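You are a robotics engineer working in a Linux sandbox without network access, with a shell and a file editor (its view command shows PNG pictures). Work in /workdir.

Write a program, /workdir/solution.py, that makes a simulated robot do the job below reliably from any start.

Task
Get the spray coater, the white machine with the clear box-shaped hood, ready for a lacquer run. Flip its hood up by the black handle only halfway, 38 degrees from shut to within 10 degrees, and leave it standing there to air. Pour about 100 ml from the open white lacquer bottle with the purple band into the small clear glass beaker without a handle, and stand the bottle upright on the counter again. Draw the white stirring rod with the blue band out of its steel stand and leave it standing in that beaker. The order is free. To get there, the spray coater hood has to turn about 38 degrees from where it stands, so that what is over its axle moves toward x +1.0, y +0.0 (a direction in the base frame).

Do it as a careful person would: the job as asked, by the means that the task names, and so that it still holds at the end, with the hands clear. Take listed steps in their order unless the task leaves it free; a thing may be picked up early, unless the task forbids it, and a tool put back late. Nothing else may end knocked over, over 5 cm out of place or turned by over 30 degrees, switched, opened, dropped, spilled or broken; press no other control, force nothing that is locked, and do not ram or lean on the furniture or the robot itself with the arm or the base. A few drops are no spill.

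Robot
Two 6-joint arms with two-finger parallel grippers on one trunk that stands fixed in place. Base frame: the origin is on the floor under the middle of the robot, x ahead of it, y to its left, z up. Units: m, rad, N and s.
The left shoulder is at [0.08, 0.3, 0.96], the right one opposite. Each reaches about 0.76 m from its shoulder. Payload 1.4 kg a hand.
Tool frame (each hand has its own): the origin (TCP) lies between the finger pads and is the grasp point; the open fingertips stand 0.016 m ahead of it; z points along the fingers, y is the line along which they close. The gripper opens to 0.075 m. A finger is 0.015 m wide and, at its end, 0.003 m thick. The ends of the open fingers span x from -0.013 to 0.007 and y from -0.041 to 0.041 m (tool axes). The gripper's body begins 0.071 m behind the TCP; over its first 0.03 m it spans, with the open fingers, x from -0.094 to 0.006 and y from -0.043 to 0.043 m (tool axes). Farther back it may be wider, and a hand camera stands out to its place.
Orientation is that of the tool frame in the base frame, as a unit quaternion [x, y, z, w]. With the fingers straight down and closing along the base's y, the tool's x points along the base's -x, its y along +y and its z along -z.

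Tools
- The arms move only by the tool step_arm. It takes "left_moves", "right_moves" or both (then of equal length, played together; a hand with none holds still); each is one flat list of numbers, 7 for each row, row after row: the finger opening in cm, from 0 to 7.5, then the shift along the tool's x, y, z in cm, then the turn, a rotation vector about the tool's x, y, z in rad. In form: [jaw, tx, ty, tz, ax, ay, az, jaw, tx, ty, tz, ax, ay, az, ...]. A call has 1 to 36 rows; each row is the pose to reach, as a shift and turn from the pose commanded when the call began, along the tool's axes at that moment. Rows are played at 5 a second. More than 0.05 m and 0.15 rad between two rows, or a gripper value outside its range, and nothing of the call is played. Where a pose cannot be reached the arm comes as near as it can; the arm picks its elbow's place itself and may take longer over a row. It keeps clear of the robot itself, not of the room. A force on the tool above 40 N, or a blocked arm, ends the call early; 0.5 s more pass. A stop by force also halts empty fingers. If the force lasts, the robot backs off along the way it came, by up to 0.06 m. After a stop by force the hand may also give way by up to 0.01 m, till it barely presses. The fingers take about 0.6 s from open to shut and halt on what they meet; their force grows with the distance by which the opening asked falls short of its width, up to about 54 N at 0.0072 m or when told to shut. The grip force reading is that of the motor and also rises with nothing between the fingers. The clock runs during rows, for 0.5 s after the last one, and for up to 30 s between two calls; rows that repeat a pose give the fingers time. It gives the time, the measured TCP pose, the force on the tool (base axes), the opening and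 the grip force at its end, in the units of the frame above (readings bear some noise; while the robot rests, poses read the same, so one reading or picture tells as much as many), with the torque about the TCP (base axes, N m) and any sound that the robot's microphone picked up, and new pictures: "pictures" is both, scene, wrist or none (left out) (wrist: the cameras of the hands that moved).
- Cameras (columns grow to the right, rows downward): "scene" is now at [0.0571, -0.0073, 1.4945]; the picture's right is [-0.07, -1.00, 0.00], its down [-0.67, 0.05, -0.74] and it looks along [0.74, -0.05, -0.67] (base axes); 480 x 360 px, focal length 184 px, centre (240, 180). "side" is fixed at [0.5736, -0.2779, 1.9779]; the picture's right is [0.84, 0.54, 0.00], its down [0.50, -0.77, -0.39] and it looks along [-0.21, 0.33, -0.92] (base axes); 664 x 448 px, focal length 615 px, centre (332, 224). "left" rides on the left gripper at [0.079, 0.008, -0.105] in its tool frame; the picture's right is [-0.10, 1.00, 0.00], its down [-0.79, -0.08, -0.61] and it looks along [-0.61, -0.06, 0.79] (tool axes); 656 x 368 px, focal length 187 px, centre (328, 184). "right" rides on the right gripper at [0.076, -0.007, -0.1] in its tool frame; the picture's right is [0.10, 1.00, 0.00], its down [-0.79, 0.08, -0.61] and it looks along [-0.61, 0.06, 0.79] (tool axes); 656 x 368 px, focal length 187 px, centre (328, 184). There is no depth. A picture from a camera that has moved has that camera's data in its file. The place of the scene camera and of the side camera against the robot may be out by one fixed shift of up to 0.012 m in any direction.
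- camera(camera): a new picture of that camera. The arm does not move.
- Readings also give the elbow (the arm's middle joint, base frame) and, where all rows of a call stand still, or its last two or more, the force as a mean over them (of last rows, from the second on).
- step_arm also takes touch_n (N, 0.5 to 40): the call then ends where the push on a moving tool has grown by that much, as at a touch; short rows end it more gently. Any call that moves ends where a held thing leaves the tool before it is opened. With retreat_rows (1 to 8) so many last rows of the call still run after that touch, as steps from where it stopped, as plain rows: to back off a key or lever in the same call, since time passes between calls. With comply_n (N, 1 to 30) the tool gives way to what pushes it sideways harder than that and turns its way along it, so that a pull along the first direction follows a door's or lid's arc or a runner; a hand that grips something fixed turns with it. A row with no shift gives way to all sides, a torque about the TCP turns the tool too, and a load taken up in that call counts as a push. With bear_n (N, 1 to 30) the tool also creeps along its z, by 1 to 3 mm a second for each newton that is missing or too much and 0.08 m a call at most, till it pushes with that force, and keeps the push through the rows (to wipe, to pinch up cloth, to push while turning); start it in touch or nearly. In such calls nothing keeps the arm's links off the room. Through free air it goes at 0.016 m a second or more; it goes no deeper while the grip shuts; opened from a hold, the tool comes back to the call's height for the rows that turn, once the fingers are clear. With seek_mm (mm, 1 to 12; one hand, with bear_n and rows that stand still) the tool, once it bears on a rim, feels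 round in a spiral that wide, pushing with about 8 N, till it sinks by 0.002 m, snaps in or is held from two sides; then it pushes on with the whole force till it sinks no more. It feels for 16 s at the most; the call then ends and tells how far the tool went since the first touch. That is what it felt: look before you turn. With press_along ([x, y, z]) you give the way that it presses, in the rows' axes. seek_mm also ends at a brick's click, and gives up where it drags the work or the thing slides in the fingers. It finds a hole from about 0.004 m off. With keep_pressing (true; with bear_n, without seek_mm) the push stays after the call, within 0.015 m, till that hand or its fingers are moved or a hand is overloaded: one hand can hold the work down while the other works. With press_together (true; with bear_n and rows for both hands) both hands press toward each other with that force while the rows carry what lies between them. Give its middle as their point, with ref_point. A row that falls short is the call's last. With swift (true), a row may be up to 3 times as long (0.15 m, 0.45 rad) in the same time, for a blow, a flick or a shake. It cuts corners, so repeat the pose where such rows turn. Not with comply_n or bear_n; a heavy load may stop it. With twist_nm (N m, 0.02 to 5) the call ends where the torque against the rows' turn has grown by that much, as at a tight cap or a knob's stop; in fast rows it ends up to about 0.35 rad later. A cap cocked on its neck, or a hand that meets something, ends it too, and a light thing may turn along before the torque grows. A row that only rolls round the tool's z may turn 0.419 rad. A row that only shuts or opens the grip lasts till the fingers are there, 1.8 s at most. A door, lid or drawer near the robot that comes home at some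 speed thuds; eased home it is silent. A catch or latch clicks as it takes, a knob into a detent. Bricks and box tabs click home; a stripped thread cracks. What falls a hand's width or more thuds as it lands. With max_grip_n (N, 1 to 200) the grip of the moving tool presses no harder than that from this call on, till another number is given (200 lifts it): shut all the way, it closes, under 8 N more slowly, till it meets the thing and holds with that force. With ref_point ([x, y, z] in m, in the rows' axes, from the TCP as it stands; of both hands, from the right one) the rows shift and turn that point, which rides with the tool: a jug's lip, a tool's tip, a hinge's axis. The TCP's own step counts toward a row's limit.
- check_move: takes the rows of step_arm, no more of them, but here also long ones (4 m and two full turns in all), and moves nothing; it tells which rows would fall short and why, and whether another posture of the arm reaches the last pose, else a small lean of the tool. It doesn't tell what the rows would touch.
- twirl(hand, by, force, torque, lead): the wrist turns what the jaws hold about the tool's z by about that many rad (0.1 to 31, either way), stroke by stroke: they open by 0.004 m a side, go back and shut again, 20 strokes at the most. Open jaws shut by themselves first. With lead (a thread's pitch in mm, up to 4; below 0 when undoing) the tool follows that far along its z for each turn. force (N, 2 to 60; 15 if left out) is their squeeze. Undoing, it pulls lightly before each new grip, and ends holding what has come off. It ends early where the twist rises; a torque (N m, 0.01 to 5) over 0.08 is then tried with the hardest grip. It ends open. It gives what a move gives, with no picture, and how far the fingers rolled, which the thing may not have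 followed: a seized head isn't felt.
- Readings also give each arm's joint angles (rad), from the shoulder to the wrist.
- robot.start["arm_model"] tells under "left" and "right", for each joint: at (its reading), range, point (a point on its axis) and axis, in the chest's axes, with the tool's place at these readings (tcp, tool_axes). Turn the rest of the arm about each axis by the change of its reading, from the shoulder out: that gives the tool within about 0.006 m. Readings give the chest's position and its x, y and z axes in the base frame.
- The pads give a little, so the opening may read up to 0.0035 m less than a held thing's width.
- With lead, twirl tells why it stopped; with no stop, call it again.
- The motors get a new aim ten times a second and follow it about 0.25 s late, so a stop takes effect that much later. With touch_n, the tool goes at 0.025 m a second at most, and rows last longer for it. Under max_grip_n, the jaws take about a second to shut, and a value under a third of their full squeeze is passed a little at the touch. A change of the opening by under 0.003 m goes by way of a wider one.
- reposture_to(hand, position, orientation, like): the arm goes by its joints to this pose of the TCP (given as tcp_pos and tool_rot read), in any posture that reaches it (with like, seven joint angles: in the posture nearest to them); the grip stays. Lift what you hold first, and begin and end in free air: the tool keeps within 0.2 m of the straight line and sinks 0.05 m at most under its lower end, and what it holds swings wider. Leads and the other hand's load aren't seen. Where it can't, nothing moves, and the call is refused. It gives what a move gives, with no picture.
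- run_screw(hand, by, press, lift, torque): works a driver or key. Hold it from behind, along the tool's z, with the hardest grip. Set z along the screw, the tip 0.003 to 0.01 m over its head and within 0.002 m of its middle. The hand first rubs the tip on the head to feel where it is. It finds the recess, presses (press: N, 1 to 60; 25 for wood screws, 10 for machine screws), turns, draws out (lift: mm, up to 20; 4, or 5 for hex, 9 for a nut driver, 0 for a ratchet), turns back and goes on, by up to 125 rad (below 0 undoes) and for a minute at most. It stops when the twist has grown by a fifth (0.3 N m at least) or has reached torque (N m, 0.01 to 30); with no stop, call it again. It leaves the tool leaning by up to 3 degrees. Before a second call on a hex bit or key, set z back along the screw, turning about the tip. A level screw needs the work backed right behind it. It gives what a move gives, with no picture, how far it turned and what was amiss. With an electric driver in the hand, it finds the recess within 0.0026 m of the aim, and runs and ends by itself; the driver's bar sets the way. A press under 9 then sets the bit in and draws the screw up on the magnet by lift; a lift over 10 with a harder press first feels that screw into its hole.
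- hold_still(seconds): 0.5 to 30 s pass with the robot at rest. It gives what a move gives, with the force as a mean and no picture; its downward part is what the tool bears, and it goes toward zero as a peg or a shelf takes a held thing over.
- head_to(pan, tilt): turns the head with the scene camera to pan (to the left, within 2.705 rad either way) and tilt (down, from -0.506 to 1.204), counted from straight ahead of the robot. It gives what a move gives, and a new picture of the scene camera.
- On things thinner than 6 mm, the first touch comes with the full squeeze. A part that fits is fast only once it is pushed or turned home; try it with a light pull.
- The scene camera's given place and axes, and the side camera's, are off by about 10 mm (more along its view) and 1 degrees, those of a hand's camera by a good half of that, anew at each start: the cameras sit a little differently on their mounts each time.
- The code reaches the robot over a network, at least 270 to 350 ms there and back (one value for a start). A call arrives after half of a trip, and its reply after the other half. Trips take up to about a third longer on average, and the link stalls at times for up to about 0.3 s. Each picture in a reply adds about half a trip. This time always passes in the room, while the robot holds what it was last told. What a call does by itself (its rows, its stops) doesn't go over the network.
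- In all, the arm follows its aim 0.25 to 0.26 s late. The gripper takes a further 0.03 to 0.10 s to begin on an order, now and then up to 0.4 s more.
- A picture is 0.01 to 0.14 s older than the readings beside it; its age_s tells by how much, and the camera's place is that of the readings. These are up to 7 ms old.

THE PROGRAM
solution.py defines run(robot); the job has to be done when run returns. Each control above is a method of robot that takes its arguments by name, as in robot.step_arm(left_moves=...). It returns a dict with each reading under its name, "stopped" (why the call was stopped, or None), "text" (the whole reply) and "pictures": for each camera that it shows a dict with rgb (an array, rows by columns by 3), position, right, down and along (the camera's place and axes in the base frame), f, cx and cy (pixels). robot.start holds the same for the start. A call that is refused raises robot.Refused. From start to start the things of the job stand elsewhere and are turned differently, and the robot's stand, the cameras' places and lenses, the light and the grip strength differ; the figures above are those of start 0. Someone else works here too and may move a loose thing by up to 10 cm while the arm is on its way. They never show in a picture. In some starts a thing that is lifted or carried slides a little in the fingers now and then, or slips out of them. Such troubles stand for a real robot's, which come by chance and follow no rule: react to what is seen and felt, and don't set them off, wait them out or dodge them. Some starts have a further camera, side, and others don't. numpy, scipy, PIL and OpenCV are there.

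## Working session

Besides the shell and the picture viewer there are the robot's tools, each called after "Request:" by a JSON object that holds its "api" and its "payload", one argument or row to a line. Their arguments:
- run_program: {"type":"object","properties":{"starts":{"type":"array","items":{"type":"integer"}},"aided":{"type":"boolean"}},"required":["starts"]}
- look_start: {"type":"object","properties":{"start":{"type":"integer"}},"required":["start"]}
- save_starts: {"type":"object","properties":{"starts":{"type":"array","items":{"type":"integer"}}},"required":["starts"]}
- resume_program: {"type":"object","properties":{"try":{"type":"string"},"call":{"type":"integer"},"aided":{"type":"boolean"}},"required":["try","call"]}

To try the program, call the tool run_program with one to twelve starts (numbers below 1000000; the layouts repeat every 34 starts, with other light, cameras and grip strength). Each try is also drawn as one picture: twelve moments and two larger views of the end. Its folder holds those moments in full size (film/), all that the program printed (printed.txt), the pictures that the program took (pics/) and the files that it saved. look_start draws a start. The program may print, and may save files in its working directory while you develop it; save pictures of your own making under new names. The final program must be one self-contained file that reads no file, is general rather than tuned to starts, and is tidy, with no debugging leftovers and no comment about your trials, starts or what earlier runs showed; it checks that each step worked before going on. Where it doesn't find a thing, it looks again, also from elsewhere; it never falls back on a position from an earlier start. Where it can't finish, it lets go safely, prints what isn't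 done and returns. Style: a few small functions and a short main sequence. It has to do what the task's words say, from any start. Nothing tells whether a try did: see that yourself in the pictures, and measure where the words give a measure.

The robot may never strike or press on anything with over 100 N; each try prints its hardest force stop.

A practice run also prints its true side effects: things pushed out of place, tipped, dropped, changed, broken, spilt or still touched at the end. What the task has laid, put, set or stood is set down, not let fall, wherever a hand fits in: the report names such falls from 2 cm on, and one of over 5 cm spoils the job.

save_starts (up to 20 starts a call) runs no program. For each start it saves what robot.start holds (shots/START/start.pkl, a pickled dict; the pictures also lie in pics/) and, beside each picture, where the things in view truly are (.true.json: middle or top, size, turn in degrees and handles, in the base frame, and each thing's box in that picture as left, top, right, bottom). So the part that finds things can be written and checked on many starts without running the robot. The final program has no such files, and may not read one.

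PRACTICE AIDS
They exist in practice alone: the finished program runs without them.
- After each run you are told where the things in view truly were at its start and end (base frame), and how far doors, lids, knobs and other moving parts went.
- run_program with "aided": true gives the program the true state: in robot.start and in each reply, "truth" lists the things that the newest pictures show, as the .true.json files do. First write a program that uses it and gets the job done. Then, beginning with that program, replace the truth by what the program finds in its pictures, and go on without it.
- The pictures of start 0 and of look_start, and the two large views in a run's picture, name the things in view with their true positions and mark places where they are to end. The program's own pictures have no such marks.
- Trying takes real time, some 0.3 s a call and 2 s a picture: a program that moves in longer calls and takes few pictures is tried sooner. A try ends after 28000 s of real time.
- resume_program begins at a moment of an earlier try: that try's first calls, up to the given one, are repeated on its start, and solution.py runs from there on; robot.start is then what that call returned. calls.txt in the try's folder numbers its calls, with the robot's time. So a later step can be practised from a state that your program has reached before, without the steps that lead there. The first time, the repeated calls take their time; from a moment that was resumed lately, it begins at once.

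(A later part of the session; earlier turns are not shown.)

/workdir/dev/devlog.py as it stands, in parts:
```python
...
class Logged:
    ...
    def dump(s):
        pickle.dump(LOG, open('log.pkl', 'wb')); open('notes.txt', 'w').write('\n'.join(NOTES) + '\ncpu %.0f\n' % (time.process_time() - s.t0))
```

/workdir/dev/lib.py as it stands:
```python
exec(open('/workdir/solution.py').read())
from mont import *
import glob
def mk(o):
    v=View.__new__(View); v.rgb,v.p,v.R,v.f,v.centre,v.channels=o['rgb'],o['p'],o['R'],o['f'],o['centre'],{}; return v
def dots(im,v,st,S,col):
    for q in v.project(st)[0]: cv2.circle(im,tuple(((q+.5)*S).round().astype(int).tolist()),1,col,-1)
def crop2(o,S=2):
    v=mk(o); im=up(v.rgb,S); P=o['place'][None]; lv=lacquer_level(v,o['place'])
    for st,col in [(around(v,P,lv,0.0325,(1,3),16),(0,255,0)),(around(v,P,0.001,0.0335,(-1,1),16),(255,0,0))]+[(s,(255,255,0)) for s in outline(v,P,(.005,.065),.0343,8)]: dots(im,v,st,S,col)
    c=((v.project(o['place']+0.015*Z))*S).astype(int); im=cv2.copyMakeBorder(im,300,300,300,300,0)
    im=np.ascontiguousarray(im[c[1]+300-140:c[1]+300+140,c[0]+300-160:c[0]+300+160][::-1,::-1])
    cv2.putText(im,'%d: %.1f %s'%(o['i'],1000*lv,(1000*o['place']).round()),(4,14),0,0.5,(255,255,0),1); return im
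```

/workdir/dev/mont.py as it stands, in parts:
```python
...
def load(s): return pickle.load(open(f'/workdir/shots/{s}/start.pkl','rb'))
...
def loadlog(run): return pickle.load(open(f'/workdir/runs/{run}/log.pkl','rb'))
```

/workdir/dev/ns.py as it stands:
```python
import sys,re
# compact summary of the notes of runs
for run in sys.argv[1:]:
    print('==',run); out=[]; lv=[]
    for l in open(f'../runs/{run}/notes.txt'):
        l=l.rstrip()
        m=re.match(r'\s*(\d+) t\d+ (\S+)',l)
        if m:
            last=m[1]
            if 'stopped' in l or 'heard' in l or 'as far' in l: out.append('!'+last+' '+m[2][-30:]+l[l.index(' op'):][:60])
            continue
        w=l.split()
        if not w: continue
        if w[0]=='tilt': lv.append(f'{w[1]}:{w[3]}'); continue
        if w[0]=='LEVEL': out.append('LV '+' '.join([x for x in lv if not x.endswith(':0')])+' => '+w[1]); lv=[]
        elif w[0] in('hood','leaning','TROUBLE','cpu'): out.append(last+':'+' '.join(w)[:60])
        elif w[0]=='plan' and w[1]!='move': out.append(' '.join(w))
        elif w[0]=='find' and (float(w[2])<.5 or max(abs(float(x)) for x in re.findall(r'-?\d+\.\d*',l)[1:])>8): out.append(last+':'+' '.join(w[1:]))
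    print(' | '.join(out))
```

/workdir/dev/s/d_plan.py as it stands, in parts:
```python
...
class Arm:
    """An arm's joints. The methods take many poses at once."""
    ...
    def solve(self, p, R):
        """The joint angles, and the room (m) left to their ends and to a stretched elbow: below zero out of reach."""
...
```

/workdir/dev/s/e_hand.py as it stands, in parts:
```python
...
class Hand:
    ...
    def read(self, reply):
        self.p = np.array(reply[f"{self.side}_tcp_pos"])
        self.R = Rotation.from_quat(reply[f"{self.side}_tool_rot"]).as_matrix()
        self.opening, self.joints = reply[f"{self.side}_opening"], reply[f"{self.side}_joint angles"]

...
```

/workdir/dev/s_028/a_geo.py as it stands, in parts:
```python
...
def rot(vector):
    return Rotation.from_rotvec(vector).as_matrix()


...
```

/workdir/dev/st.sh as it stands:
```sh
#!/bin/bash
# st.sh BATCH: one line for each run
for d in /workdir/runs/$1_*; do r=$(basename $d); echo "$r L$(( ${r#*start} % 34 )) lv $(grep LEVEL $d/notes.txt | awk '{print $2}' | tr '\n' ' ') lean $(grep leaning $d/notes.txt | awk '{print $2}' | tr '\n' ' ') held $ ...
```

```bash
cd /workdir/dev; ./st.sh 030; python3 ns.py 030_start228391; grep -n -B12 -A3 TROUBLE /workdir/runs/030_start228391/notes.txt | cut -c1-220
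```

```text
030_start215297 L9 lv 31.5  lean 0.71  held 0.27 tilts 21 stops 0 heard 0 minroom 19 
030_start226441 L1 lv 31.0  lean 0.61  held 0.5 tilts 21 stops 0 heard 0 minroom 21 
030_start228391 L13 lv 32.5  lean 0.64  held 0.36 tilts 24 stops 8 heard 0 minroom 18 Trying again, as the beaker is no longer where it was. Trying again, as the beaker is no longer where it was. 
030_start287223 L25 lv 31.5  lean 0.67  held 0.5 tilts 17 stops 0 heard 0 minroom 19 
030_start517147 L7 lv 32.0  lean 0.57  held 0.57 tilts 21 stops 0 heard 0 minroom 8 
030_start608690 L22 lv 32.0  lean 0.67  held 0.47 tilts 20 stops 0 heard 0 minroom 21 
030_start656189 L23 lv 33.0  lean 0.63  held 0.62 tilts 23 stops 0 heard 0 minroom 19 
030_start750639 L21 lv 32.0  lean 0.68  held 0.47 tilts 21 stops 0 heard 0 minroom 19 
030_start761469 L5 lv 31.5  lean 0.69  held 0.63 tilts 19 stops 0 heard 0 minroom 21 
030_start845932 L12 lv 31.5  lean 0.59  held 0.41 tilts 21 stops 0 heard 0 minroom 19 
030_start907561 L33 lv 31.0  lean 0.61  held 0.55 tilts 22 stops 0 heard 0 minroom 21 
030_start954634 L16 lv 34.0  lean 0.66  held 0.51 tilts 23 stops 0 heard 0 minroom 9 
== 030_start228391
plan take the bottle and pour ['left', 20, 0] room 19 | 11:bottle 0.73 [-10.9 0.2 -0.9] | plan pour ['left', np.float64(20.206264806247095), -8, 1] room 23 | !22 pour_lacquer/persist/pour/move op69.3 stopped in row 5 (left hand): the arm was blocked; t | !24 pour_lacquer/persist/pour/move op69.3 stopped in row 4 (left hand): the arm was blocked; t | !33 pour_lacquer/persist/pour/move op69.3 stopped in row 2 (left hand): the arm was blocked; t | !35 quer/persist/pour/look/picture op69.3 stopped in row 1 (left hand): the arm was blocked; t | 36:beaker 0.1 [10.5 6.6 0. ] | 40:TROUBLE the beaker is no longer where it was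 | plan pour ['left', np.float64(19.553092919797955), 8, 1] room 24 | !47 pour_lacquer/persist/pour/move op69.2 stopped in row 4 (left hand): the arm was blocked; t | !49 quer/persist/pour/look/picture op69.2 stopped in row 1 (left hand): the arm was blocked; t | 50:beaker 0.24 [45.7 72.9 8.3] | 53:TROUBLE the beaker is no longer where it was | plan pour ['left', np.float64(20.699008510059603), -32, 1] room 22 | !57 pour_lacquer/persist/pour/move op69.2 stopped in row 3 (left hand): the arm was blocked; t | 62:beaker 0.56 [-10.8 7.3 20.2] | plan reach the handle ['left', -90] room 43 | !119 /persist/raise_hood/swing_hood op9.8 stopped in row 28 (left hand): the arm was blocked (h | 119:hood 5.7 aim 13.8 drag 6 | 120:hood 21.1 aim 19.2 drag 7.5 | 121:hood 36.0 aim 34.6 drag 7.5 | plan reach the rod ['left', 0] room 61 | plan put the rod into the beaker [0, 12, 0.13, 0.035] room 35 | 138:beaker 0.49 [-11.3 0.6 8.6] | LV 77.8:5.5 77.8:9.0 77.8:10.5 78.6:13.5 78.6:14.5 79.4:17.5 79.4:19.0 80.2:22.0 80.2:23.5 81.0:24.5 81.8:28.0 81.8:29.5 82.6:32.5 => 32.5 | 148:leaning 0.64 [ -9. 7.7 168.7 -1.6] | 149:cpu 54
72-      tilt 64.6 level 0
73- 33 t64 attempt/persist/raise_hood/pour_lacquer/persist/pour/move l p[ 406   40 1032] lag[0 0 0] sag[0. 0. 0.] op69.3 stopped in row 2 (left hand): the arm was blocked; the commanded pose is now the measured one
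74- 34 t66 attempt/persist/raise_hood/pour_lacquer/persist/pour/move/handle_stop l p[ 414   35 1060] lag[ 3 -3 60] sag[-6.9 -8.2 -0.4] op69.3 
75- 35 t67 attempt/persist/raise_hood/pour_lacquer/persist/pour/look/picture l p[ 406   41 1022] lag[0 0 0] sag[0. 0. 0.] op69.3 stopped in row 1 (left hand): the arm was blocked; the commanded pose is now the measured o
76- 36 t68 attempt/persist/raise_hood/pour_lacquer/persist/pour/look/picture/handle_stop l p[ 414   36 1057] lag[ 3 -4 63] sag[-6.9 -8.8 -0.3] op69.3 
77-      held 0.64 [71.3  0.  32.4] 19.6
78-      look left shift [ 12.9  -2.8 -20.2] twist [ 4.2  2.8 -1.5]
79-      find beaker 0.1 [10.5  6.6  0. ]
80- 37 t70 attempt/persist/raise_hood/pour_lacquer/persist/pour/move l p[ 418   34 1075] lag[ 0 -3 57] sag[-6.1 -8.  -0.3] op69.3 
81- 38 t71 attempt/persist/raise_hood/pour_lacquer/persist/pour/move l p[ 414   35 1104] lag[ 2 -1 57] sag[-6.3 -7.5  0.3] op69.2 
82- 39 t73 attempt/persist/raise_hood/pour_lacquer/persist/pour/move l p[ 410   31 1126] lag[ 5 -5 45] sag[-6.  -6.1  0.6] op69.2 
83- 40 t75 attempt/persist/raise_hood/pour_lacquer/persist/pour/move l p[ 415   40 1116] lag[ 7 -4 40] sag[-5.6 -5.8  1. ] op69.2 
84:      TROUBLE the beaker is no longer where it was
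85-      plan move [] room 54
86- 41 t81 attempt/persist/raise_hood/pour_lacquer/persist/survey/park/travel/move l p[ 327  407 1114] lag[ 7  1 27] sag[ 4.1 -5.3 -1.3] op69.2 
87-      coater 0.62
--
96- 46 t96 attempt/persist/raise_hood/pour_lacquer/persist/pour/move l p[ 461   24 1071] lag[ 5 -2 54] sag[-7.7 -7.   0.7] op69.2 
97- 47 t98 attempt/persist/raise_hood/pour_lacquer/persist/pour/move l p[ 448   32 1008] lag[0 0 0] sag[0. 0. 0.] op69.2 stopped in row 4 (left hand): the arm was blocked; the commanded pose is now the measured one
98- 48 t99 attempt/persist/raise_hood/pour_lacquer/persist/pour/move/handle_stop l p[ 456   26 1033] lag[ 9 -5 60] sag[-8.1 -8.   0.5] op69.2 
99- 49 t101 attempt/persist/raise_hood/pour_lacquer/persist/pour/look/picture l p[ 448   31 1006] lag[0 0 0] sag[0. 0. 0.] op69.2 stopped in row 1 (left hand): the arm was blocked; the commanded pose is now the measured 
100- 50 t102 attempt/persist/raise_hood/pour_lacquer/persist/pour/look/picture/handle_stop l p[ 457   26 1030] lag[ 8 -6 62] sag[-8.2 -8.3  0.5] op69.2 
101-      held 0.36 [79.2  0.  36.9] 20.7
102-      coater 0.03
103-      look left shift [0. 0. 0.] twist [ 9.   6.9 -2.3]
104-      find beaker 0.24 [45.7 72.9  8.3]
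105- 51 t106 attempt/persist/raise_hood/pour_lacquer/persist/pour/move l p[ 467   26 1086] lag[ 1 -2 60] sag[-6.9 -7.4  0.6] op69.2 
106- 52 t107 attempt/persist/raise_hood/pour_lacquer/persist/pour/move l p[ 457   20 1110] lag[ 5 -4 45] sag[-5.9 -5.7  1. ] op69.2 
107- 53 t109 attempt/persist/raise_hood/pour_lacquer/persist/pour/move l p[ 459   25 1104] lag[ 6 -3 35] sag[-4.8 -5.1  1.5] op69.2 
108:      TROUBLE the beaker is no longer where it was
109-      plan move [] room 55
110- 54 t116 attempt/persist/raise_hood/pour_lacquer/persist/survey/park/travel/move l p[ 341  406 1086] lag[ 5  1 28] sag[ 3.7 -5.3 -1.5] op69.2 
111-      coater 0.62
```

```bash
cd /workdir/dev; cat > t104.py <<'E'
import re,glob,numpy as np
for f in sorted(glob.glob('/workdir/runs/02[1589]_*/notes.txt')+glob.glob('/workdir/runs/03*/notes.txt')):
    out=[];st=0;plan=''
    for l in open(f):
        if 'plan pour' in l: plan+=re.sub(r"np.float64\(|\)|'|\.\d+","",l.split('pour')[1].split('room')[0]).replace(' ','')
        m=re.match(r'\s*(\d+) t\d+ (\S+) (\w) p\[(.*?)\] lag\[(.*?)\] sag\[(.*?)\] op(\S+) ?(.*)',l)
        if m and 66<float(m[7])<72:
            lag=np.linalg.norm([float(x) for x in m[5].split()]); sag=np.linalg.norm([float(x) for x in m[6].split()])
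            out.append((lag,sag,m[2].split('/')[-2],m[1])); st+='blocked' in m[8]
    if out:
        po=[o for o in out if o[2] in('pour','look')] or out
        print(f.split('/')[3],'max %.0f %.1f %s %s'%max(out),'| pour median %.0f'%np.median([o[0] for o in po]),'maxsag %.1f'%max(o[1] for o in out),'stops',st,plan)
E
python3 t104.py; python3 - <<'E'
from mont import loadlog
L=loadlog('030_start228391')
for i in (33,34,35): print(L[i-1][1]['text'][:900]); print()
E
```

```text
021_start278821 max 59 10.4 pour_lacquer 30 | pour median 22 maxsag 10.4 stops 0 [right,21,64,-1]
021_start285949 max 58 10.2 pour_lacquer 30 | pour median 26 maxsag 10.2 stops 0 [right,20,72,-1]
021_start33675 max 55 9.6 travel 32 | pour median 33 maxsag 9.6 stops 0 [right,20,72,-1]
021_start400803 max 53 9.3 pour_lacquer 30 | pour median 26 maxsag 9.3 stops 0 [right,19,72,-1]
021_start520115 max 77 15.2 travel 32 | pour median 18 maxsag 15.2 stops 1 [right,20,64,-1][right,20,64,-1]
021_start591884 max 57 9.9 pour_lacquer 30 | pour median 21 maxsag 9.9 stops 0 [right,20,72,-1]
025_start22 max 58 10.1 pour_lacquer 35 | pour median 31 maxsag 10.1 stops 0 [right,20,72,-1][right,19,64,-1]
025_start23 max 58 9.9 pour_lacquer 35 | pour median 29 maxsag 9.9 stops 0 [right,19,64,-1][right,18,72,-1]
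025_start24 max 62 10.2 pour_lacquer 23 | pour median 22 maxsag 10.2 stops 0 [right,20,8,1][right,20,64,-1]
025_start25 max 65 10.5 pour_lacquer 35 | pour median 31 maxsag 10.5 stops 0 [right,19,64,-1][right,20,64,-1]
025_start27 max 67 10.8 look 36 | pour median 36 maxsag 10.8 stops 0 [right,20,64,-1][right,20,48,-1]
025_start520115 max 65 9.8 pour 47 | pour median 23 maxsag 10.3 stops 4 [right,21,32,-1][right,21,8,1][right,30,64,-1]
028_start27 max 66 10.5 pour_lacquer 35 | pour median 32 maxsag 10.5 stops 1 [right,20,64,-1][right,19,48,-1]
028_start28 max 58 9.8 pour_lacquer 35 | pour median 32 maxsag 9.8 stops 0 [right,21,72,-1][right,20,0,1]
028_start29 max 61 10.2 pour_lacquer 23 | pour median 26 maxsag 10.2 stops 0 [right,18,64,-1][right,19,72,-1]
028_start30 max 58 10.1 pour_lacquer 23 | pour median 25 maxsag 10.1 stops 0 [right,19,64,-1][right,21,56,-1]
028_start31 max 57 9.7 pour_lacquer 51 | pour median 23 maxsag 9.7 stops 0 [right,18,24,1][right,19,8,1]
028_start33 max 64 10.4 pour_lacquer 36 | pour median 46 maxsag 10.4 stops 0 [right,19,64,-1][right,19,32,-1]
029_start19728 max 49 9.1 travel 32 | pour median 35 maxsag 9.1 stops 0 [left,20,-16,1]
029_start227429 max 53 9.2 travel 32 | pour median 29 maxsag 9.2 stops 0 [right,20,48,-1]
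029_start393989 max 58 10.0 pour_lacquer 17 | pour median 18 maxsag 10.0 stops 0 [right,19,64,-1]
029_start50568 max 59 10.2 pour_lacquer 30 | pour median 20 maxsag 10.2 stops 0 [right,19,64,-1]
029_start540765 max 59 10.4 look 18 | pour median 23 maxsag 10.4 stops 0 [right,20,72,-1]
029_start58763 max 53 9.8 pour_lacquer 30 | pour median 22 maxsag 9.8 stops 0 [right,20,72,-1]
029_start593974 max 57 9.8 pour_lacquer 30 | pour median 23 maxsag 9.8 stops 0 [right,20,0,1]
029_start64821 max 59 10.1 pour_lacquer 30 | pour median 26 maxsag 10.1 stops 0 [right,18,64,-1]
029_start750828 max 55 9.4 pour_lacquer 30 | pour median 22 maxsag 9.4 stops 0 [right,20,64,-1]
029_start828459 max 47 8.5 pour 35 | pour median 35 maxsag 8.5 stops 0 [left,21,-8,1]
029_start875224 max 57 9.8 look 18 | pour median 21 maxsag 9.8 stops 0 [right,20,64,-1]
029_start973820 max 57 9.9 look 31 | pour median 33 maxsag 10.0 stops 0 [right,20,0,1]
030_start215297 max 55 9.7 pour_lacquer 30 | pour median 24 maxsag 9.7 stops 0 [right,20,72,-1]
030_start226441 max 55 9.9 look 31 | pour median 26 maxsag 9.9 stops 0 [right,19,16,1]
030_start228391 max 63 11.2 picture 36 | pour median 28 maxsag 11.7 stops 7 [left,20,-8,1][left,19,8,1][left,20,-32,1]
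030_start287223 max 61 10.3 look 31 | pour median 40 maxsag 10.3 stops 0 [right,20,48,-1]
030_start517147 max 62 10.7 pour_lacquer 30 | pour median 29 maxsag 10.7 stops 0 [right,8,0,1]
030_start608690 max 52 9.3 pour_lacquer 30 | pour median 22 maxsag 9.3 stops 0 [right,18,8,1]
030_start656189 max 56 9.6 look 31 | pour median 20 maxsag 9.8 stops 0 [right,19,72,-1]
030_start750639 max 58 9.9 pour_lacquer 30 | pour median 20 maxsag 9.9 stops 0 [right,22,64,-1]
030_start761469 max 55 9.8 pour 34 | pour median 38 maxsag 9.8 stops 0 [left,21,-16,1]
030_start845932 max 56 9.7 pour_lacquer 30 | pour median 21 maxsag 9.7 stops 0 [right,18,64,-1]
030_start907561 max 59 9.8 look 31 | pour median 33 maxsag 9.8 stops 0 [right,20,48,-1]
030_start954634 max 51 9.2 pour 35 | pour median 41 maxsag 9.3 stops 0 [left,19,0,1]
t: 64.5
left_tcp_pos: [0.4064, 0.0402, 1.0322]
left_tool_rot: [-0.279, 0.759, -0.459, 0.368]
left_force: [-0.1, 0.6, -2.1]
left_moment: [-0.02, -0.02, -0.01]
left_opening: 0.0693
left_finger_force: 57.1
left_joint angles: [0.55, -0.171, 0.0, 2.389, -0.333, 1.58, 1.25]
left_elbow: [0.036, 0.3128, 1.2213]
right_tcp_pos: [0.2485, -0.4124, 1.0788]
right_tool_rot: [0.002, 0.925, -0.002, 0.379]
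right_force: [-0.2, -0.2, -0.1]
right_moment: [-0.01, 0.0, 0.01]
right_opening: 0.0753
right_finger_force: 0.1
right_joint angles: [-0.827, -0.553, 0.0, 1.936, 1.166, 1.031, -0.654]
right_elbow: [-0.0201, -0.2142, 1.1872]
left joints allow a turn about the tool's z of: [3.316, -0.698]
chest position: [-0.0, 0.0, 0.96]
chest axes: [[1.0, 0.0, -0.0001], [0.0, 1.0, 0.0], [0.0001, 0.0, 1.0]]
head pan, tilt: [-0.002, 0.799]
stops so far: 3
stopped in row 2 (left hand): the arm was blocked; the commanded pose

t: 65.6
left_tcp_pos: [0.4141, 0.0353, 1.0603]
left_tool_rot: [-0.275, 0.723, -0.498, 0.392]
left_force: [-0.2, -0.7, -7.8]
left_moment: [0.09, 0.0, 0.0]
left_opening: 0.0693
left_finger_force: 56.9
left_joint angles: [0.552, -0.171, 0.0, 2.386, -0.445, 1.581, 1.269]
left_elbow: [0.036, 0.3128, 1.2213]
right_tcp_pos: [0.2485, -0.4125, 1.0788]
right_tool_rot: [0.002, 0.925, -0.002, 0.379]
right_force: [0.3, -0.6, 0.5]
right_moment: [-0.01, -0.03, -0.03]
right_opening: 0.0753
right_finger_force: 0.0
right_joint angles: [-0.827, -0.553, 0.0, 1.936, 1.166, 1.031, -0.656]
right_elbow: [-0.0201, -0.2142, 1.1872]
chest position: [-0.0, 0.0, 0.96]
chest axes: [[1.0, 0.0, -0.0001], [0.0, 1.0, 0.0], [0.0001, 0.0, 1.0]]
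head pan, tilt: [-0.002, 0.799]
stops so far: 3

t: 67.1
left_tcp_pos: [0.4061, 0.0409, 1.0223]
left_tool_rot: [-0.283, 0.764, -0.451, 0.364]
left_force: [-0.6, -0.1, -1.9]
left_mean force: [1.31, -1.01, -6.56]
left_moment: [-0.05, -0.04, 0.01]
left_opening: 0.0693
left_finger_force: 57.2
left_joint angles: [0.552, -0.157, 0.0, 2.403, -0.342, 1.585, 1.251]
left_elbow: [0.0399, 0.309, 1.2223]
right_tcp_pos: [0.2485, -0.4124, 1.0787]
right_tool_rot: [0.002, 0.925, -0.002, 0.379]
right_force: [0.0, -0.5, 0.5]
right_mean force: [0.13, 0.13, 0.09]
right_moment: [0.0, -0.01, 0.0]
right_opening: 0.0753
right_finger_force: 0.2
right_joint angles: [-0.827, -0.553, 0.0, 1.936, 1.166, 1.031, -0.654]
right_elbow: [-0.0201, -0.2142, 1.1872]
left joints allow a turn about the tool's z of: [3.316, -0.698]
chest position: [-0.0, 0.0, 0.96]
chest axes: [[1.0, 0.0, -0.0001], [0.0, 1.0, 0.0], [0.0001, 0.0, 1.0]]
head pan, tilt: [-0.002, 0.799]
stops so f
```

```bash
cd /workdir/dev; cat > t105.py <<'E'
from lib import *
import re,pickle
np.set_printoptions(precision=3,suppress=True,linewidth=200)
ALL=[]
for f in sorted(glob.glob('/workdir/runs/02[1589]_*/notes.txt')+glob.glob('/workdir/runs/03*/notes.txt')):
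    run=f.split('/')[3]; L=loadlog(run); arms={s:Arm(L[0][1],n) for s,n in (('l','left'),('r','right'))}
    for l in open(f):
        m=re.match(r'\s*(\d+) t\d+ (\S+) (\w) p\[(.*?)\] lag\[(.*?)\] sag\[(.*?)\] op(\S+) ?(.*)',l)
        if m and (66<float(m[7])<72 or 'swing' in m[2]):
            r=L[int(m[1])-1][1]; n={'l':'left','r':'right'}[m[3]]
            p=np.array(r[n+'_tcp_pos']); R=Rotation.from_quat(r[n+'_tool_rot']).as_matrix()
            lag=np.array([float(x) for x in m[5].split()])/1000; sag=np.radians([float(x) for x in m[6].split()])
            q=arms[m[3]].solve(np.array([p,p+lag]),np.array([R,rot(sag)@R]))[0]
            ALL.append(dict(run=run,i=int(m[1]),w=m[2],lag=lag,sag=sag,dq=q[1]-q[0],q=q[0],stop=m[8],t=r['t'],F=r[n+'_force'],M=r[n+'_moment'],p=p,R=R,side=m[3]))
pickle.dump(ALL,open('/tmp/all.pkl','wb'))
E
python3 t105.py; cat > t106.py <<'E'
import pickle,numpy as np
np.set_printoptions(precision=3,suppress=True,linewidth=200)
A=pickle.load(open('/tmp/all.pkl','rb'))
def show(a,tag=''): print(tag,a['run'],a['i'],'/'.join(a['w'].split('/')[-3:]),'lag %.0f sag %.1f'%(1000*np.linalg.norm(a['lag']),np.degrees(np.linalg.norm(a['sag']))),a['dq'],a['stop'][:60])
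print('largest joint errors without stop')
for a in sorted([a for a in A if 'handle_stop' not in a['w']],key=lambda a:-abs(a['dq']).max())[:22]: show(a)
print('stops')
for k,a in enumerate(A):
    if a['stop'] and 'swing' not in a['w']: show(A[k-1],' before'); show(a,' STOP  '); show(A[k+1],' after ')
E
python3 t106.py | cut -c1-200
```

```text
largest joint errors without stop
 021_start520115 32 pour/travel/move lag 77 sag 15.2 [-0.008 -0.028 -0.039 -0.195 -0.026 -0.011] stopped in row 23 (right hand): the arm was blocked; the com
 021_start33675 15 persist/raise_hood/swing_hood lag 61 sag 11.0 [-0.005 -0.026 -0.025 -0.143 -0.015 -0.005] 
 021_start520115 33 park/travel/move lag 36 sag 7.6 [ 0.024  0.008 -0.142  0.118  0.046 -0.116] 
 021_start285949 15 persist/raise_hood/swing_hood lag 58 sag 9.9 [-0.003 -0.037 -0.027 -0.134 -0.006 -0.059] stopped in row 24 (left hand): the arm was blocked (hand on 
 028_start33 17 persist/raise_hood/swing_hood lag 71 sag 11.6 [-0.008 -0.027 -0.041 -0.127 -0.005 -0.037] 
 021_start33675 16 persist/raise_hood/swing_hood lag 54 sag 9.9 [-0.005 -0.005 -0.038 -0.127 -0.002  0.011] 
 030_start228391 31 persist/pour/move lag 50 sag 9.8 [-0.001 -0.028 -0.016 -0.124 -0.01   0.029] 
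 030_start228391 32 pour/look/picture lag 50 sag 9.8 [-0.001 -0.028 -0.016 -0.124 -0.01   0.029] 
 030_start228391 26 pour/look/picture lag 58 sag 10.7 [-0.001 -0.027 -0.035 -0.121 -0.007  0.024] 
 028_start33 53 pour/pour/move lag 43 sag 8.3 [-0.007 -0.02  -0.009 -0.12  -0.019  0.032] 
 025_start27 15 persist/raise_hood/swing_hood lag 54 sag 9.5 [-0.008 -0.03  -0.02  -0.12  -0.027 -0.032] 
 030_start761469 37 pour/look/picture lag 44 sag 8.5 [-0.003 -0.014 -0.021 -0.118 -0.014  0.027] 
 030_start215297 15 persist/raise_hood/swing_hood lag 50 sag 9.1 [-0.006 -0.029 -0.024 -0.117 -0.019 -0.03 ] 
 030_start907561 33 persist/pour/move lag 48 sag 9.1 [-0.003 -0.02  -0.022 -0.117 -0.007  0.006] 
 029_start393989 19 pour/travel/move lag 35 sag 8.0 [-0.003 -0.012 -0.009 -0.116 -0.014 -0.007] 
 030_start907561 17 persist/raise_hood/swing_hood lag 59 sag 10.3 [-0.008 -0.013 -0.04  -0.115 -0.017 -0.045] 
 030_start761469 56 pour/look/picture lag 38 sag 7.5 [-0.005 -0.023 -0.01  -0.115 -0.019  0.037] 
 025_start25 17 persist/raise_hood/swing_hood lag 50 sag 9.0 [-0.008 -0.01  -0.03  -0.114  0.004 -0.012] 
 028_start33 52 pour/pour/move lag 61 sag 10.1 [-0.006 -0.052 -0.012 -0.114 -0.021  0.022] 
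 030_start761469 36 persist/pour/move lag 44 sag 8.4 [-0.002 -0.015 -0.022 -0.114 -0.011  0.027] 
 030_start761469 35 persist/pour/move lag 53 sag 9.5 [-0.001 -0.038 -0.017 -0.113 -0.01   0.029] 
 030_start761469 49 pour/look/picture lag 35 sag 7.3 [-0.005 -0.01  -0.017 -0.113 -0.025  0.032] 
stops
 before 021_start520115 31 pour_lacquer/look/picture lag 59 sag 10.1 [-0.005 -0.04  -0.036 -0.101 -0.001 -0.002] 
 STOP   021_start520115 32 pour/travel/move lag 77 sag 15.2 [-0.008 -0.028 -0.039 -0.195 -0.026 -0.011] stopped in row 23 (right hand): the arm was blocked; the com
 after  021_start520115 33 park/travel/move lag 36 sag 7.6 [ 0.024  0.008 -0.142  0.118  0.046 -0.116] 
 before 025_start520115 36 pour_lacquer/look/picture lag 58 sag 10.0 [-0.002 -0.039 -0.039 -0.098  0.007 -0.001] 
 STOP   025_start520115 37 pour/travel/move lag 0 sag 0.0 [0. 0. 0. 0. 0. 0.] stopped in row 17 (right hand): the arm was blocked; the com
 after  025_start520115 38 travel/move/handle_stop lag 55 sag 9.4 [-0.003 -0.026 -0.039 -0.099  0.002 -0.002] 
 before 025_start520115 39 pour/pour/move lag 50 sag 8.5 [-0.005 -0.028 -0.033 -0.087 -0.001  0.002] 
 STOP   025_start520115 40 pour/pour/move lag 0 sag 0.0 [0. 0. 0. 0. 0. 0.] stopped in row 8 (right hand): the arm was blocked; the comm
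 after  025_start520115 41 pour/move/handle_stop lag 63 sag 10.3 [-0.001 -0.05  -0.026 -0.104 -0.009  0.014] 
 before 025_start520115 41 pour/move/handle_stop lag 63 sag 10.3 [-0.001 -0.05  -0.026 -0.104 -0.009  0.014] 
 STOP   025_start520115 42 pour/pour/move lag 0 sag 0.0 [0. 0. 0. 0. 0. 0.] stopped in row 4 (right hand): the arm was blocked; the comm
 after  025_start520115 43 pour/move/handle_stop lag 61 sag 9.9 [-0.004 -0.048 -0.024 -0.104 -0.023  0.023] 
 before 025_start520115 43 pour/move/handle_stop lag 61 sag 9.9 [-0.004 -0.048 -0.024 -0.104 -0.023  0.023] 
 STOP   025_start520115 44 pour/pour/move lag 0 sag 0.0 [0. 0. 0. 0. 0. 0.] stopped in row 4 (right hand): the arm was blocked; the comm
 after  025_start520115 45 pour/move/handle_stop lag 51 sag 8.7 [ 0.001 -0.028 -0.031 -0.1   -0.012  0.026] 
 before 028_start27 48 pour/travel/move lag 39 sag 7.4 [ 0.005 -0.017 -0.017 -0.094 -0.005 -0.006] 
 STOP   028_start27 49 pour/pour/move lag 0 sag 0.0 [0. 0. 0. 0. 0. 0.] stopped in row 3 (right hand): the arm was blocked; the comm
 after  028_start27 50 pour/move/handle_stop lag 65 sag 10.4 [ 0.003 -0.054 -0.026 -0.103 -0.003  0.003] 
 before 030_start228391 21 persist/pour/move lag 47 sag 9.6 [ 0.005 -0.036 -0.014 -0.109  0.015  0.019] 
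 STOP   030_start228391 22 persist/pour/move lag 0 sag 0.0 [0. 0. 0. 0. 0. 0.] stopped in row 5 (left hand): the arm was blocked; the comma
 after  030_start228391 23 pour/move/handle_stop lag 57 sag 10.7 [-0.002 -0.034 -0.029 -0.118 -0.004  0.019] 
 before 030_start228391 23 pour/move/handle_stop lag 57 sag 10.7 [-0.002 -0.034 -0.029 -0.118 -0.004  0.019] 
 STOP   030_start228391 24 persist/pour/move lag 0 sag 0.0 [0. 0. 0. 0. 0. 0.] stopped in row 4 (left hand): the arm was blocked; the comma
 after  030_start228391 25 pour/move/handle_stop lag 58 sag 10.7 [-0.001 -0.027 -0.035 -0.121 -0.007  0.024] 
 before 030_start228391 32 pour/look/picture lag 50 sag 9.8 [-0.001 -0.028 -0.016 -0.124 -0.01   0.029] 
 STOP   030_start228391 33 persist/pour/move lag 0 sag 0.0 [0. 0. 0. 0. 0. 0.] stopped in row 2 (left hand): the arm was blocked; the comma
 after  030_start228391 34 pour/move/handle_stop lag 60 sag 10.7 [-0.004 -0.035 -0.036 -0.114 -0.013  0.027] 
 before 030_start228391 34 pour/move/handle_stop lag 60 sag 10.7 [-0.004 -0.035 -0.036 -0.114 -0.013  0.027] 
 STOP   030_start228391 35 pour/look/picture lag 0 sag 0.0 [0. 0. 0. 0. 0. 0.] stopped in row 1 (left hand): the arm was blocked; the comma
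 after  030_start228391 36 look/picture/handle_stop lag 63 sag 11.2 [ 0.001 -0.037 -0.039 -0.117 -0.007  0.022] 
 before 030_start228391 46 persist/pour/move lag 54 sag 10.4 [-0.004 -0.043 -0.022 -0.101  0.003  0.027] 
 STOP   030_start228391 47 persist/pour/move lag 0 sag 0.0 [0. 0. 0. 0. 0. 0.] stopped in row 4 (left hand): the arm was blocked; the comma
 after  030_start228391 48 pour/move/handle_stop lag 61 sag 11.4 [-0.004 -0.028 -0.038 -0.12   0.     0.026] 
 before 030_start228391 48 pour/move/handle_stop lag 61 sag 11.4 [-0.004 -0.028 -0.038 -0.12   0.     0.026] 
 STOP   030_start228391 49 pour/look/picture lag 0 sag 0.0 [0. 0. 0. 0. 0. 0.] stopped in row 1 (left hand): the arm was blocked; the comma
 after  030_start228391 50 look/picture/handle_stop lag 63 sag 11.7 [ 0.001 -0.032 -0.037 -0.123  0.005  0.025] 
 before 030_start228391 56 pour/travel/move lag 49 sag 9.0 [ 0.004 -0.016 -0.04  -0.101  0.009 -0.005] 
 STOP   030_start228391 57 persist/pour/move lag 0 sag 0.0 [0. 0. 0. 0. 0. 0.] stopped in row 3 (left hand): the arm was blocked; the comma
 after  030_start228391 58 pour/move/handle_stop lag 53 sag 9.7 [ 0.003 -0.025 -0.038 -0.106  0.003  0.   ] 
```

```bash
cd /workdir/dev; cat > t107.py <<'E'
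exec(open('t106.py').read().split("print('largest")[0])
B=[a for a in A if 'handle_stop' not in a['w'] and 'swing' not in a['w'] and not a['stop']]
for a in sorted(B,key=lambda a:-np.linalg.norm(a['lag']))[:16]: show(a); 
print()
for a in sorted(B,key=lambda a:-np.linalg.norm(a['sag']))[:8]: show(a)
print()
for a in [a for a in A if a['run']=='030_start228391'][:28]: print(a['i'],a['w'].split('/')[-1],(1000*a['p']).round(),(1000*a['lag']).round(),a['q'],a['dq'],a['F'],a['stop'][:16])
E
python3 t107.py | cut -c1-220; sed -n 20,24p /workdir/runs/030_start228391/calls.txt | cut -c1-400
```

```text
 025_start27 35 persist/pour_lacquer/move lag 67 sag 10.8 [-0.002 -0.053 -0.028 -0.107  0.007 -0.001] 
 025_start27 36 pour_lacquer/look/picture lag 67 sag 10.8 [-0.002 -0.053 -0.029 -0.107  0.009 -0.001] 
 028_start27 35 persist/pour_lacquer/move lag 66 sag 10.5 [-0.003 -0.052 -0.031 -0.101  0.006  0.002] 
 028_start27 36 pour_lacquer/look/picture lag 66 sag 10.5 [-0.001 -0.054 -0.028 -0.102  0.004  0.001] 
 025_start520115 47 pour/pour/move lag 65 sag 9.8 [ 0.002 -0.051 -0.04  -0.08  -0.002  0.008] 
 025_start25 35 persist/pour_lacquer/move lag 65 sag 10.5 [-0.001 -0.046 -0.039 -0.098  0.001 -0.   ] 
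 028_start33 36 persist/pour_lacquer/move lag 64 sag 10.4 [-0.003 -0.046 -0.043 -0.091  0.008  0.003] 
 028_start33 37 pour_lacquer/look/picture lag 64 sag 10.4 [-0.003 -0.046 -0.043 -0.091  0.008  0.003] 
 025_start25 36 pour_lacquer/look/picture lag 64 sag 10.4 [-0.004 -0.046 -0.035 -0.1   -0.003  0.001] 
 030_start517147 30 persist/pour_lacquer/move lag 62 sag 10.7 [-0.003 -0.039 -0.036 -0.112  0.001 -0.   ] 
 030_start517147 31 pour_lacquer/look/picture lag 62 sag 10.7 [-0.003 -0.039 -0.036 -0.112  0.001 -0.   ] 
 025_start24 23 raise_hood/pour_lacquer/move lag 62 sag 10.2 [-0.002 -0.045 -0.037 -0.096  0.007 -0.   ] 
 025_start24 24 pour_lacquer/look/picture lag 62 sag 10.2 [-0.001 -0.048 -0.033 -0.096  0.006 -0.002] 
 028_start29 23 raise_hood/pour_lacquer/move lag 61 sag 10.2 [ 0.002 -0.043 -0.033 -0.103 -0.003  0.003] 
 028_start29 24 pour_lacquer/look/picture lag 61 sag 10.2 [ 0.002 -0.043 -0.033 -0.103 -0.003  0.003] 
 030_start287223 31 pour_lacquer/look/picture lag 61 sag 10.3 [-0.003 -0.039 -0.034 -0.106  0.005 -0.003] 

 025_start27 36 pour_lacquer/look/picture lag 67 sag 10.8 [-0.002 -0.053 -0.029 -0.107  0.009 -0.001] 
 025_start27 35 persist/pour_lacquer/move lag 67 sag 10.8 [-0.002 -0.053 -0.028 -0.107  0.007 -0.001] 
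 030_start517147 30 persist/pour_lacquer/move lag 62 sag 10.7 [-0.003 -0.039 -0.036 -0.112  0.001 -0.   ] 
 030_start517147 31 pour_lacquer/look/picture lag 62 sag 10.7 [-0.003 -0.039 -0.036 -0.112  0.001 -0.   ] 
 030_start228391 26 pour/look/picture lag 58 sag 10.7 [-0.001 -0.027 -0.035 -0.121 -0.007  0.024] 
 028_start27 35 persist/pour_lacquer/move lag 66 sag 10.5 [-0.003 -0.052 -0.031 -0.101  0.006  0.002] 
 028_start27 36 pour_lacquer/look/picture lag 66 sag 10.5 [-0.001 -0.054 -0.028 -0.102  0.004  0.001] 
 025_start25 35 persist/pour_lacquer/move lag 65 sag 10.5 [-0.001 -0.046 -0.039 -0.098  0.001 -0.   ] 

15 set_jaw [546.  -2. 999.] [ 1. -1. -5.] [ 0.719  0.481  1.641 -0.169  2.25   0.349] [ 0.     0.012 -0.001 -0.007 -0.     0.001] [-3.4, 2.5, 0.2] 
16 move [ 538.    3. 1004.] [ 6. -5. 41.] [0.718 0.476 1.536 0.065 2.235 0.353] [ 0.005 -0.035 -0.031 -0.047  0.02  -0.004] [-0.9, 0.6, -7.3] 
17 move [ 544.   -4. 1038.] [ 5. -1. 54.] [0.724 0.465 1.468 0.074 2.249 0.343] [ 0.002 -0.055 -0.013 -0.094  0.025 -0.004] [-3.1, 3.0, -8.7] 
18 picture [ 544.   -5. 1038.] [ 5. -1. 53.] [0.725 0.464 1.469 0.071 2.249 0.342] [ 0.002 -0.053 -0.015 -0.09   0.025 -0.003] [1.5, 0.9, -7.4] 
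19 move [ 417.   34. 1119.] [ 4.  0. 40.] [ 0.858 -0.076  1.86   0.136  2.268  0.304] [-0.002 -0.034 -0.018 -0.092  0.015 -0.003] [3.0, -3.9, -0.1] 
20 move [ 415.   36. 1106.] [ 4. -1. 39.] [ 0.855 -0.081  1.894  0.134  2.257  0.32 ] [-0.002 -0.038 -0.014 -0.09   0.012  0.01 ] [0.0, -1.2, -5.9] 
21 move [ 412.   25. 1100.] [ 4. -4. 47.] [ 0.741 -0.158  2.011  0.06   1.958  0.761] [ 0.005 -0.036 -0.014 -0.109  0.015  0.019] [5.3, -6.4, -0.5] 
22 move [ 406.   38. 1055.] [0. 0. 0.] [ 0.651 -0.18   2.161  0.007  1.792  0.956] [0. 0. 0. 0. 0. 0.] [-1.7, 0.3, -2.6] stopped in row 5
23 handle_stop [ 414.   32. 1087.] [ 5. -4. 57.] [ 0.652 -0.197  2.16  -0.103  1.795  0.971] [-0.002 -0.034 -0.029 -0.118 -0.004  0.019] [2.7, -1.3, -5.7] 
24 move [ 406.   38. 1030.] [0. 0. 0.] [ 0.596 -0.172  2.368 -0.299  1.671  1.137] [0. 0. 0. 0. 0. 0.] [0.0, 0.4, -2.2] stopped in row 4
25 handle_stop [ 414.   32. 1058.] [ 5. -5. 58.] [ 0.592 -0.171  2.359 -0.403  1.667  1.152] [-0.001 -0.027 -0.035 -0.121 -0.007  0.024] [-1.9, 0.5, -6.7] 
26 picture [ 414.   33. 1058.] [ 5. -5. 58.] [ 0.592 -0.172  2.359 -0.402  1.667  1.152] [-0.001 -0.027 -0.035 -0.121 -0.007  0.024] [-1.1, 0.1, -6.2] 
27 move [ 418.   33. 1070.] [ 2. -3. 55.] [ 0.563 -0.172  2.33  -0.387  1.609  1.166] [ 0.001 -0.036 -0.03  -0.101 -0.004  0.028] [-1.8, 0.7, -8.0] 
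28 picture [ 418.   33. 1070.] [ 2. -3. 55.] [ 0.564 -0.172  2.33  -0.389  1.61   1.165] [-0.    -0.036 -0.032 -0.098 -0.007  0.028] [0.2, -1.0, -7.6] 
29 move [ 416.   33. 1072.] [ 1. -1. 51.] [ 0.56  -0.181  2.332 -0.38   1.596  1.196] [-0.004 -0.039 -0.017 -0.107 -0.009  0.029] [6.5, -5.5, -3.9] 
30 picture [ 416.   34. 1073.] [ 2. -2. 49.] [ 0.559 -0.185  2.332 -0.38   1.596  1.196] [-0.004 -0.03  -0.019 -0.109 -0.011  0.029] [2.0, -3.0, -3.9] 
31 move [ 414.   36. 1068.] [ 2. -3. 50.] [ 0.549 -0.185  2.356 -0.398  1.58   1.232] [-0.001 -0.028 -0.016 -0.124 -0.01   0.029] [2.6, -2.3, -3.9] 
32 picture [ 414.   36. 1068.] [ 2. -3. 50.] [ 0.549 -0.185  2.357 -0.399  1.58   1.232] [-0.001 -0.028 -0.016 -0.124 -0.01   0.029] [1.5, -2.6, -3.4] 
33 move [ 406.   40. 1032.] [0. 0. 0.] [ 0.549 -0.17   2.391 -0.338  1.577  1.249] [0. 0. 0. 0. 0. 0.] [-0.1, 0.6, -2.1] stopped in row 2
34 handle_stop [ 414.   35. 1060.] [ 3. -3. 60.] [ 0.55  -0.17   2.387 -0.448  1.58   1.269] [-0.004 -0.035 -0.036 -0.114 -0.013  0.027] [-0.2, -0.7, -7.8] 
35 picture [ 406.   41. 1022.] [0. 0. 0.] [ 0.551 -0.156  2.402 -0.341  1.584  1.251] [0. 0. 0. 0. 0. 0.] [-0.6, -0.1, -1.9] stopped in row 1
36 handle_stop [ 414.   36. 1057.] [ 3. -4. 63.] [ 0.547 -0.167  2.392 -0.448  1.575  1.274] [ 0.001 -0.037 -0.039 -0.117 -0.007  0.022] [0.1, -0.4, -7.8] 
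37 move [ 418.   34. 1075.] [ 0. -3. 57.] [ 0.559 -0.178  2.358 -0.443  1.607  1.243] [ 0.004 -0.037 -0.032 -0.105 -0.002  0.016] [-1.6, 1.4, -8.0] 
38 move [ 414.   35. 1104.] [ 2. -1. 57.] [ 0.642 -0.221  2.136 -0.085  1.776  0.93 ] [-0.    -0.042 -0.036 -0.091  0.003  0.011] [1.1, -0.6, -7.2] 
39 move [ 410.   31. 1126.] [ 5. -5. 45.] [ 0.736 -0.196  1.979  0.078  1.958  0.723] [ 0.005 -0.017 -0.034 -0.095  0.014  0.01 ] [-3.1, 3.4, -8.3] 
40 move [ 415.   40. 1116.] [ 7. -4. 40.] [ 0.845 -0.099  1.881  0.144  2.24   0.302] [ 0.001 -0.016 -0.033 -0.096  0.021 -0.007] [-0.2, 4.1, -4.3] 
41 move [ 327.  407. 1114.] [ 7.  1. 27.] [-0.778 -0.675  2.236  0.396  0.832 -0.015] [ 0.005 -0.011 -0.017 -0.095 -0.021  0.01 ] [-0.8, -2.0, -2.2] 
43 move [ 461.   30. 1087.] [ 6. -1. 25.] [0.855 0.184 1.679 0.17  2.501 0.328] [-0.002 -0.016 -0.011 -0.082  0.024 -0.013] [-1.7, -1.8, -1.6] 
20 46.2 s step_arm
21 48.5 s step_arm
22 49.5 s reposture_to
23 51.7 s step_arm
24 52.8 s reposture_to
```

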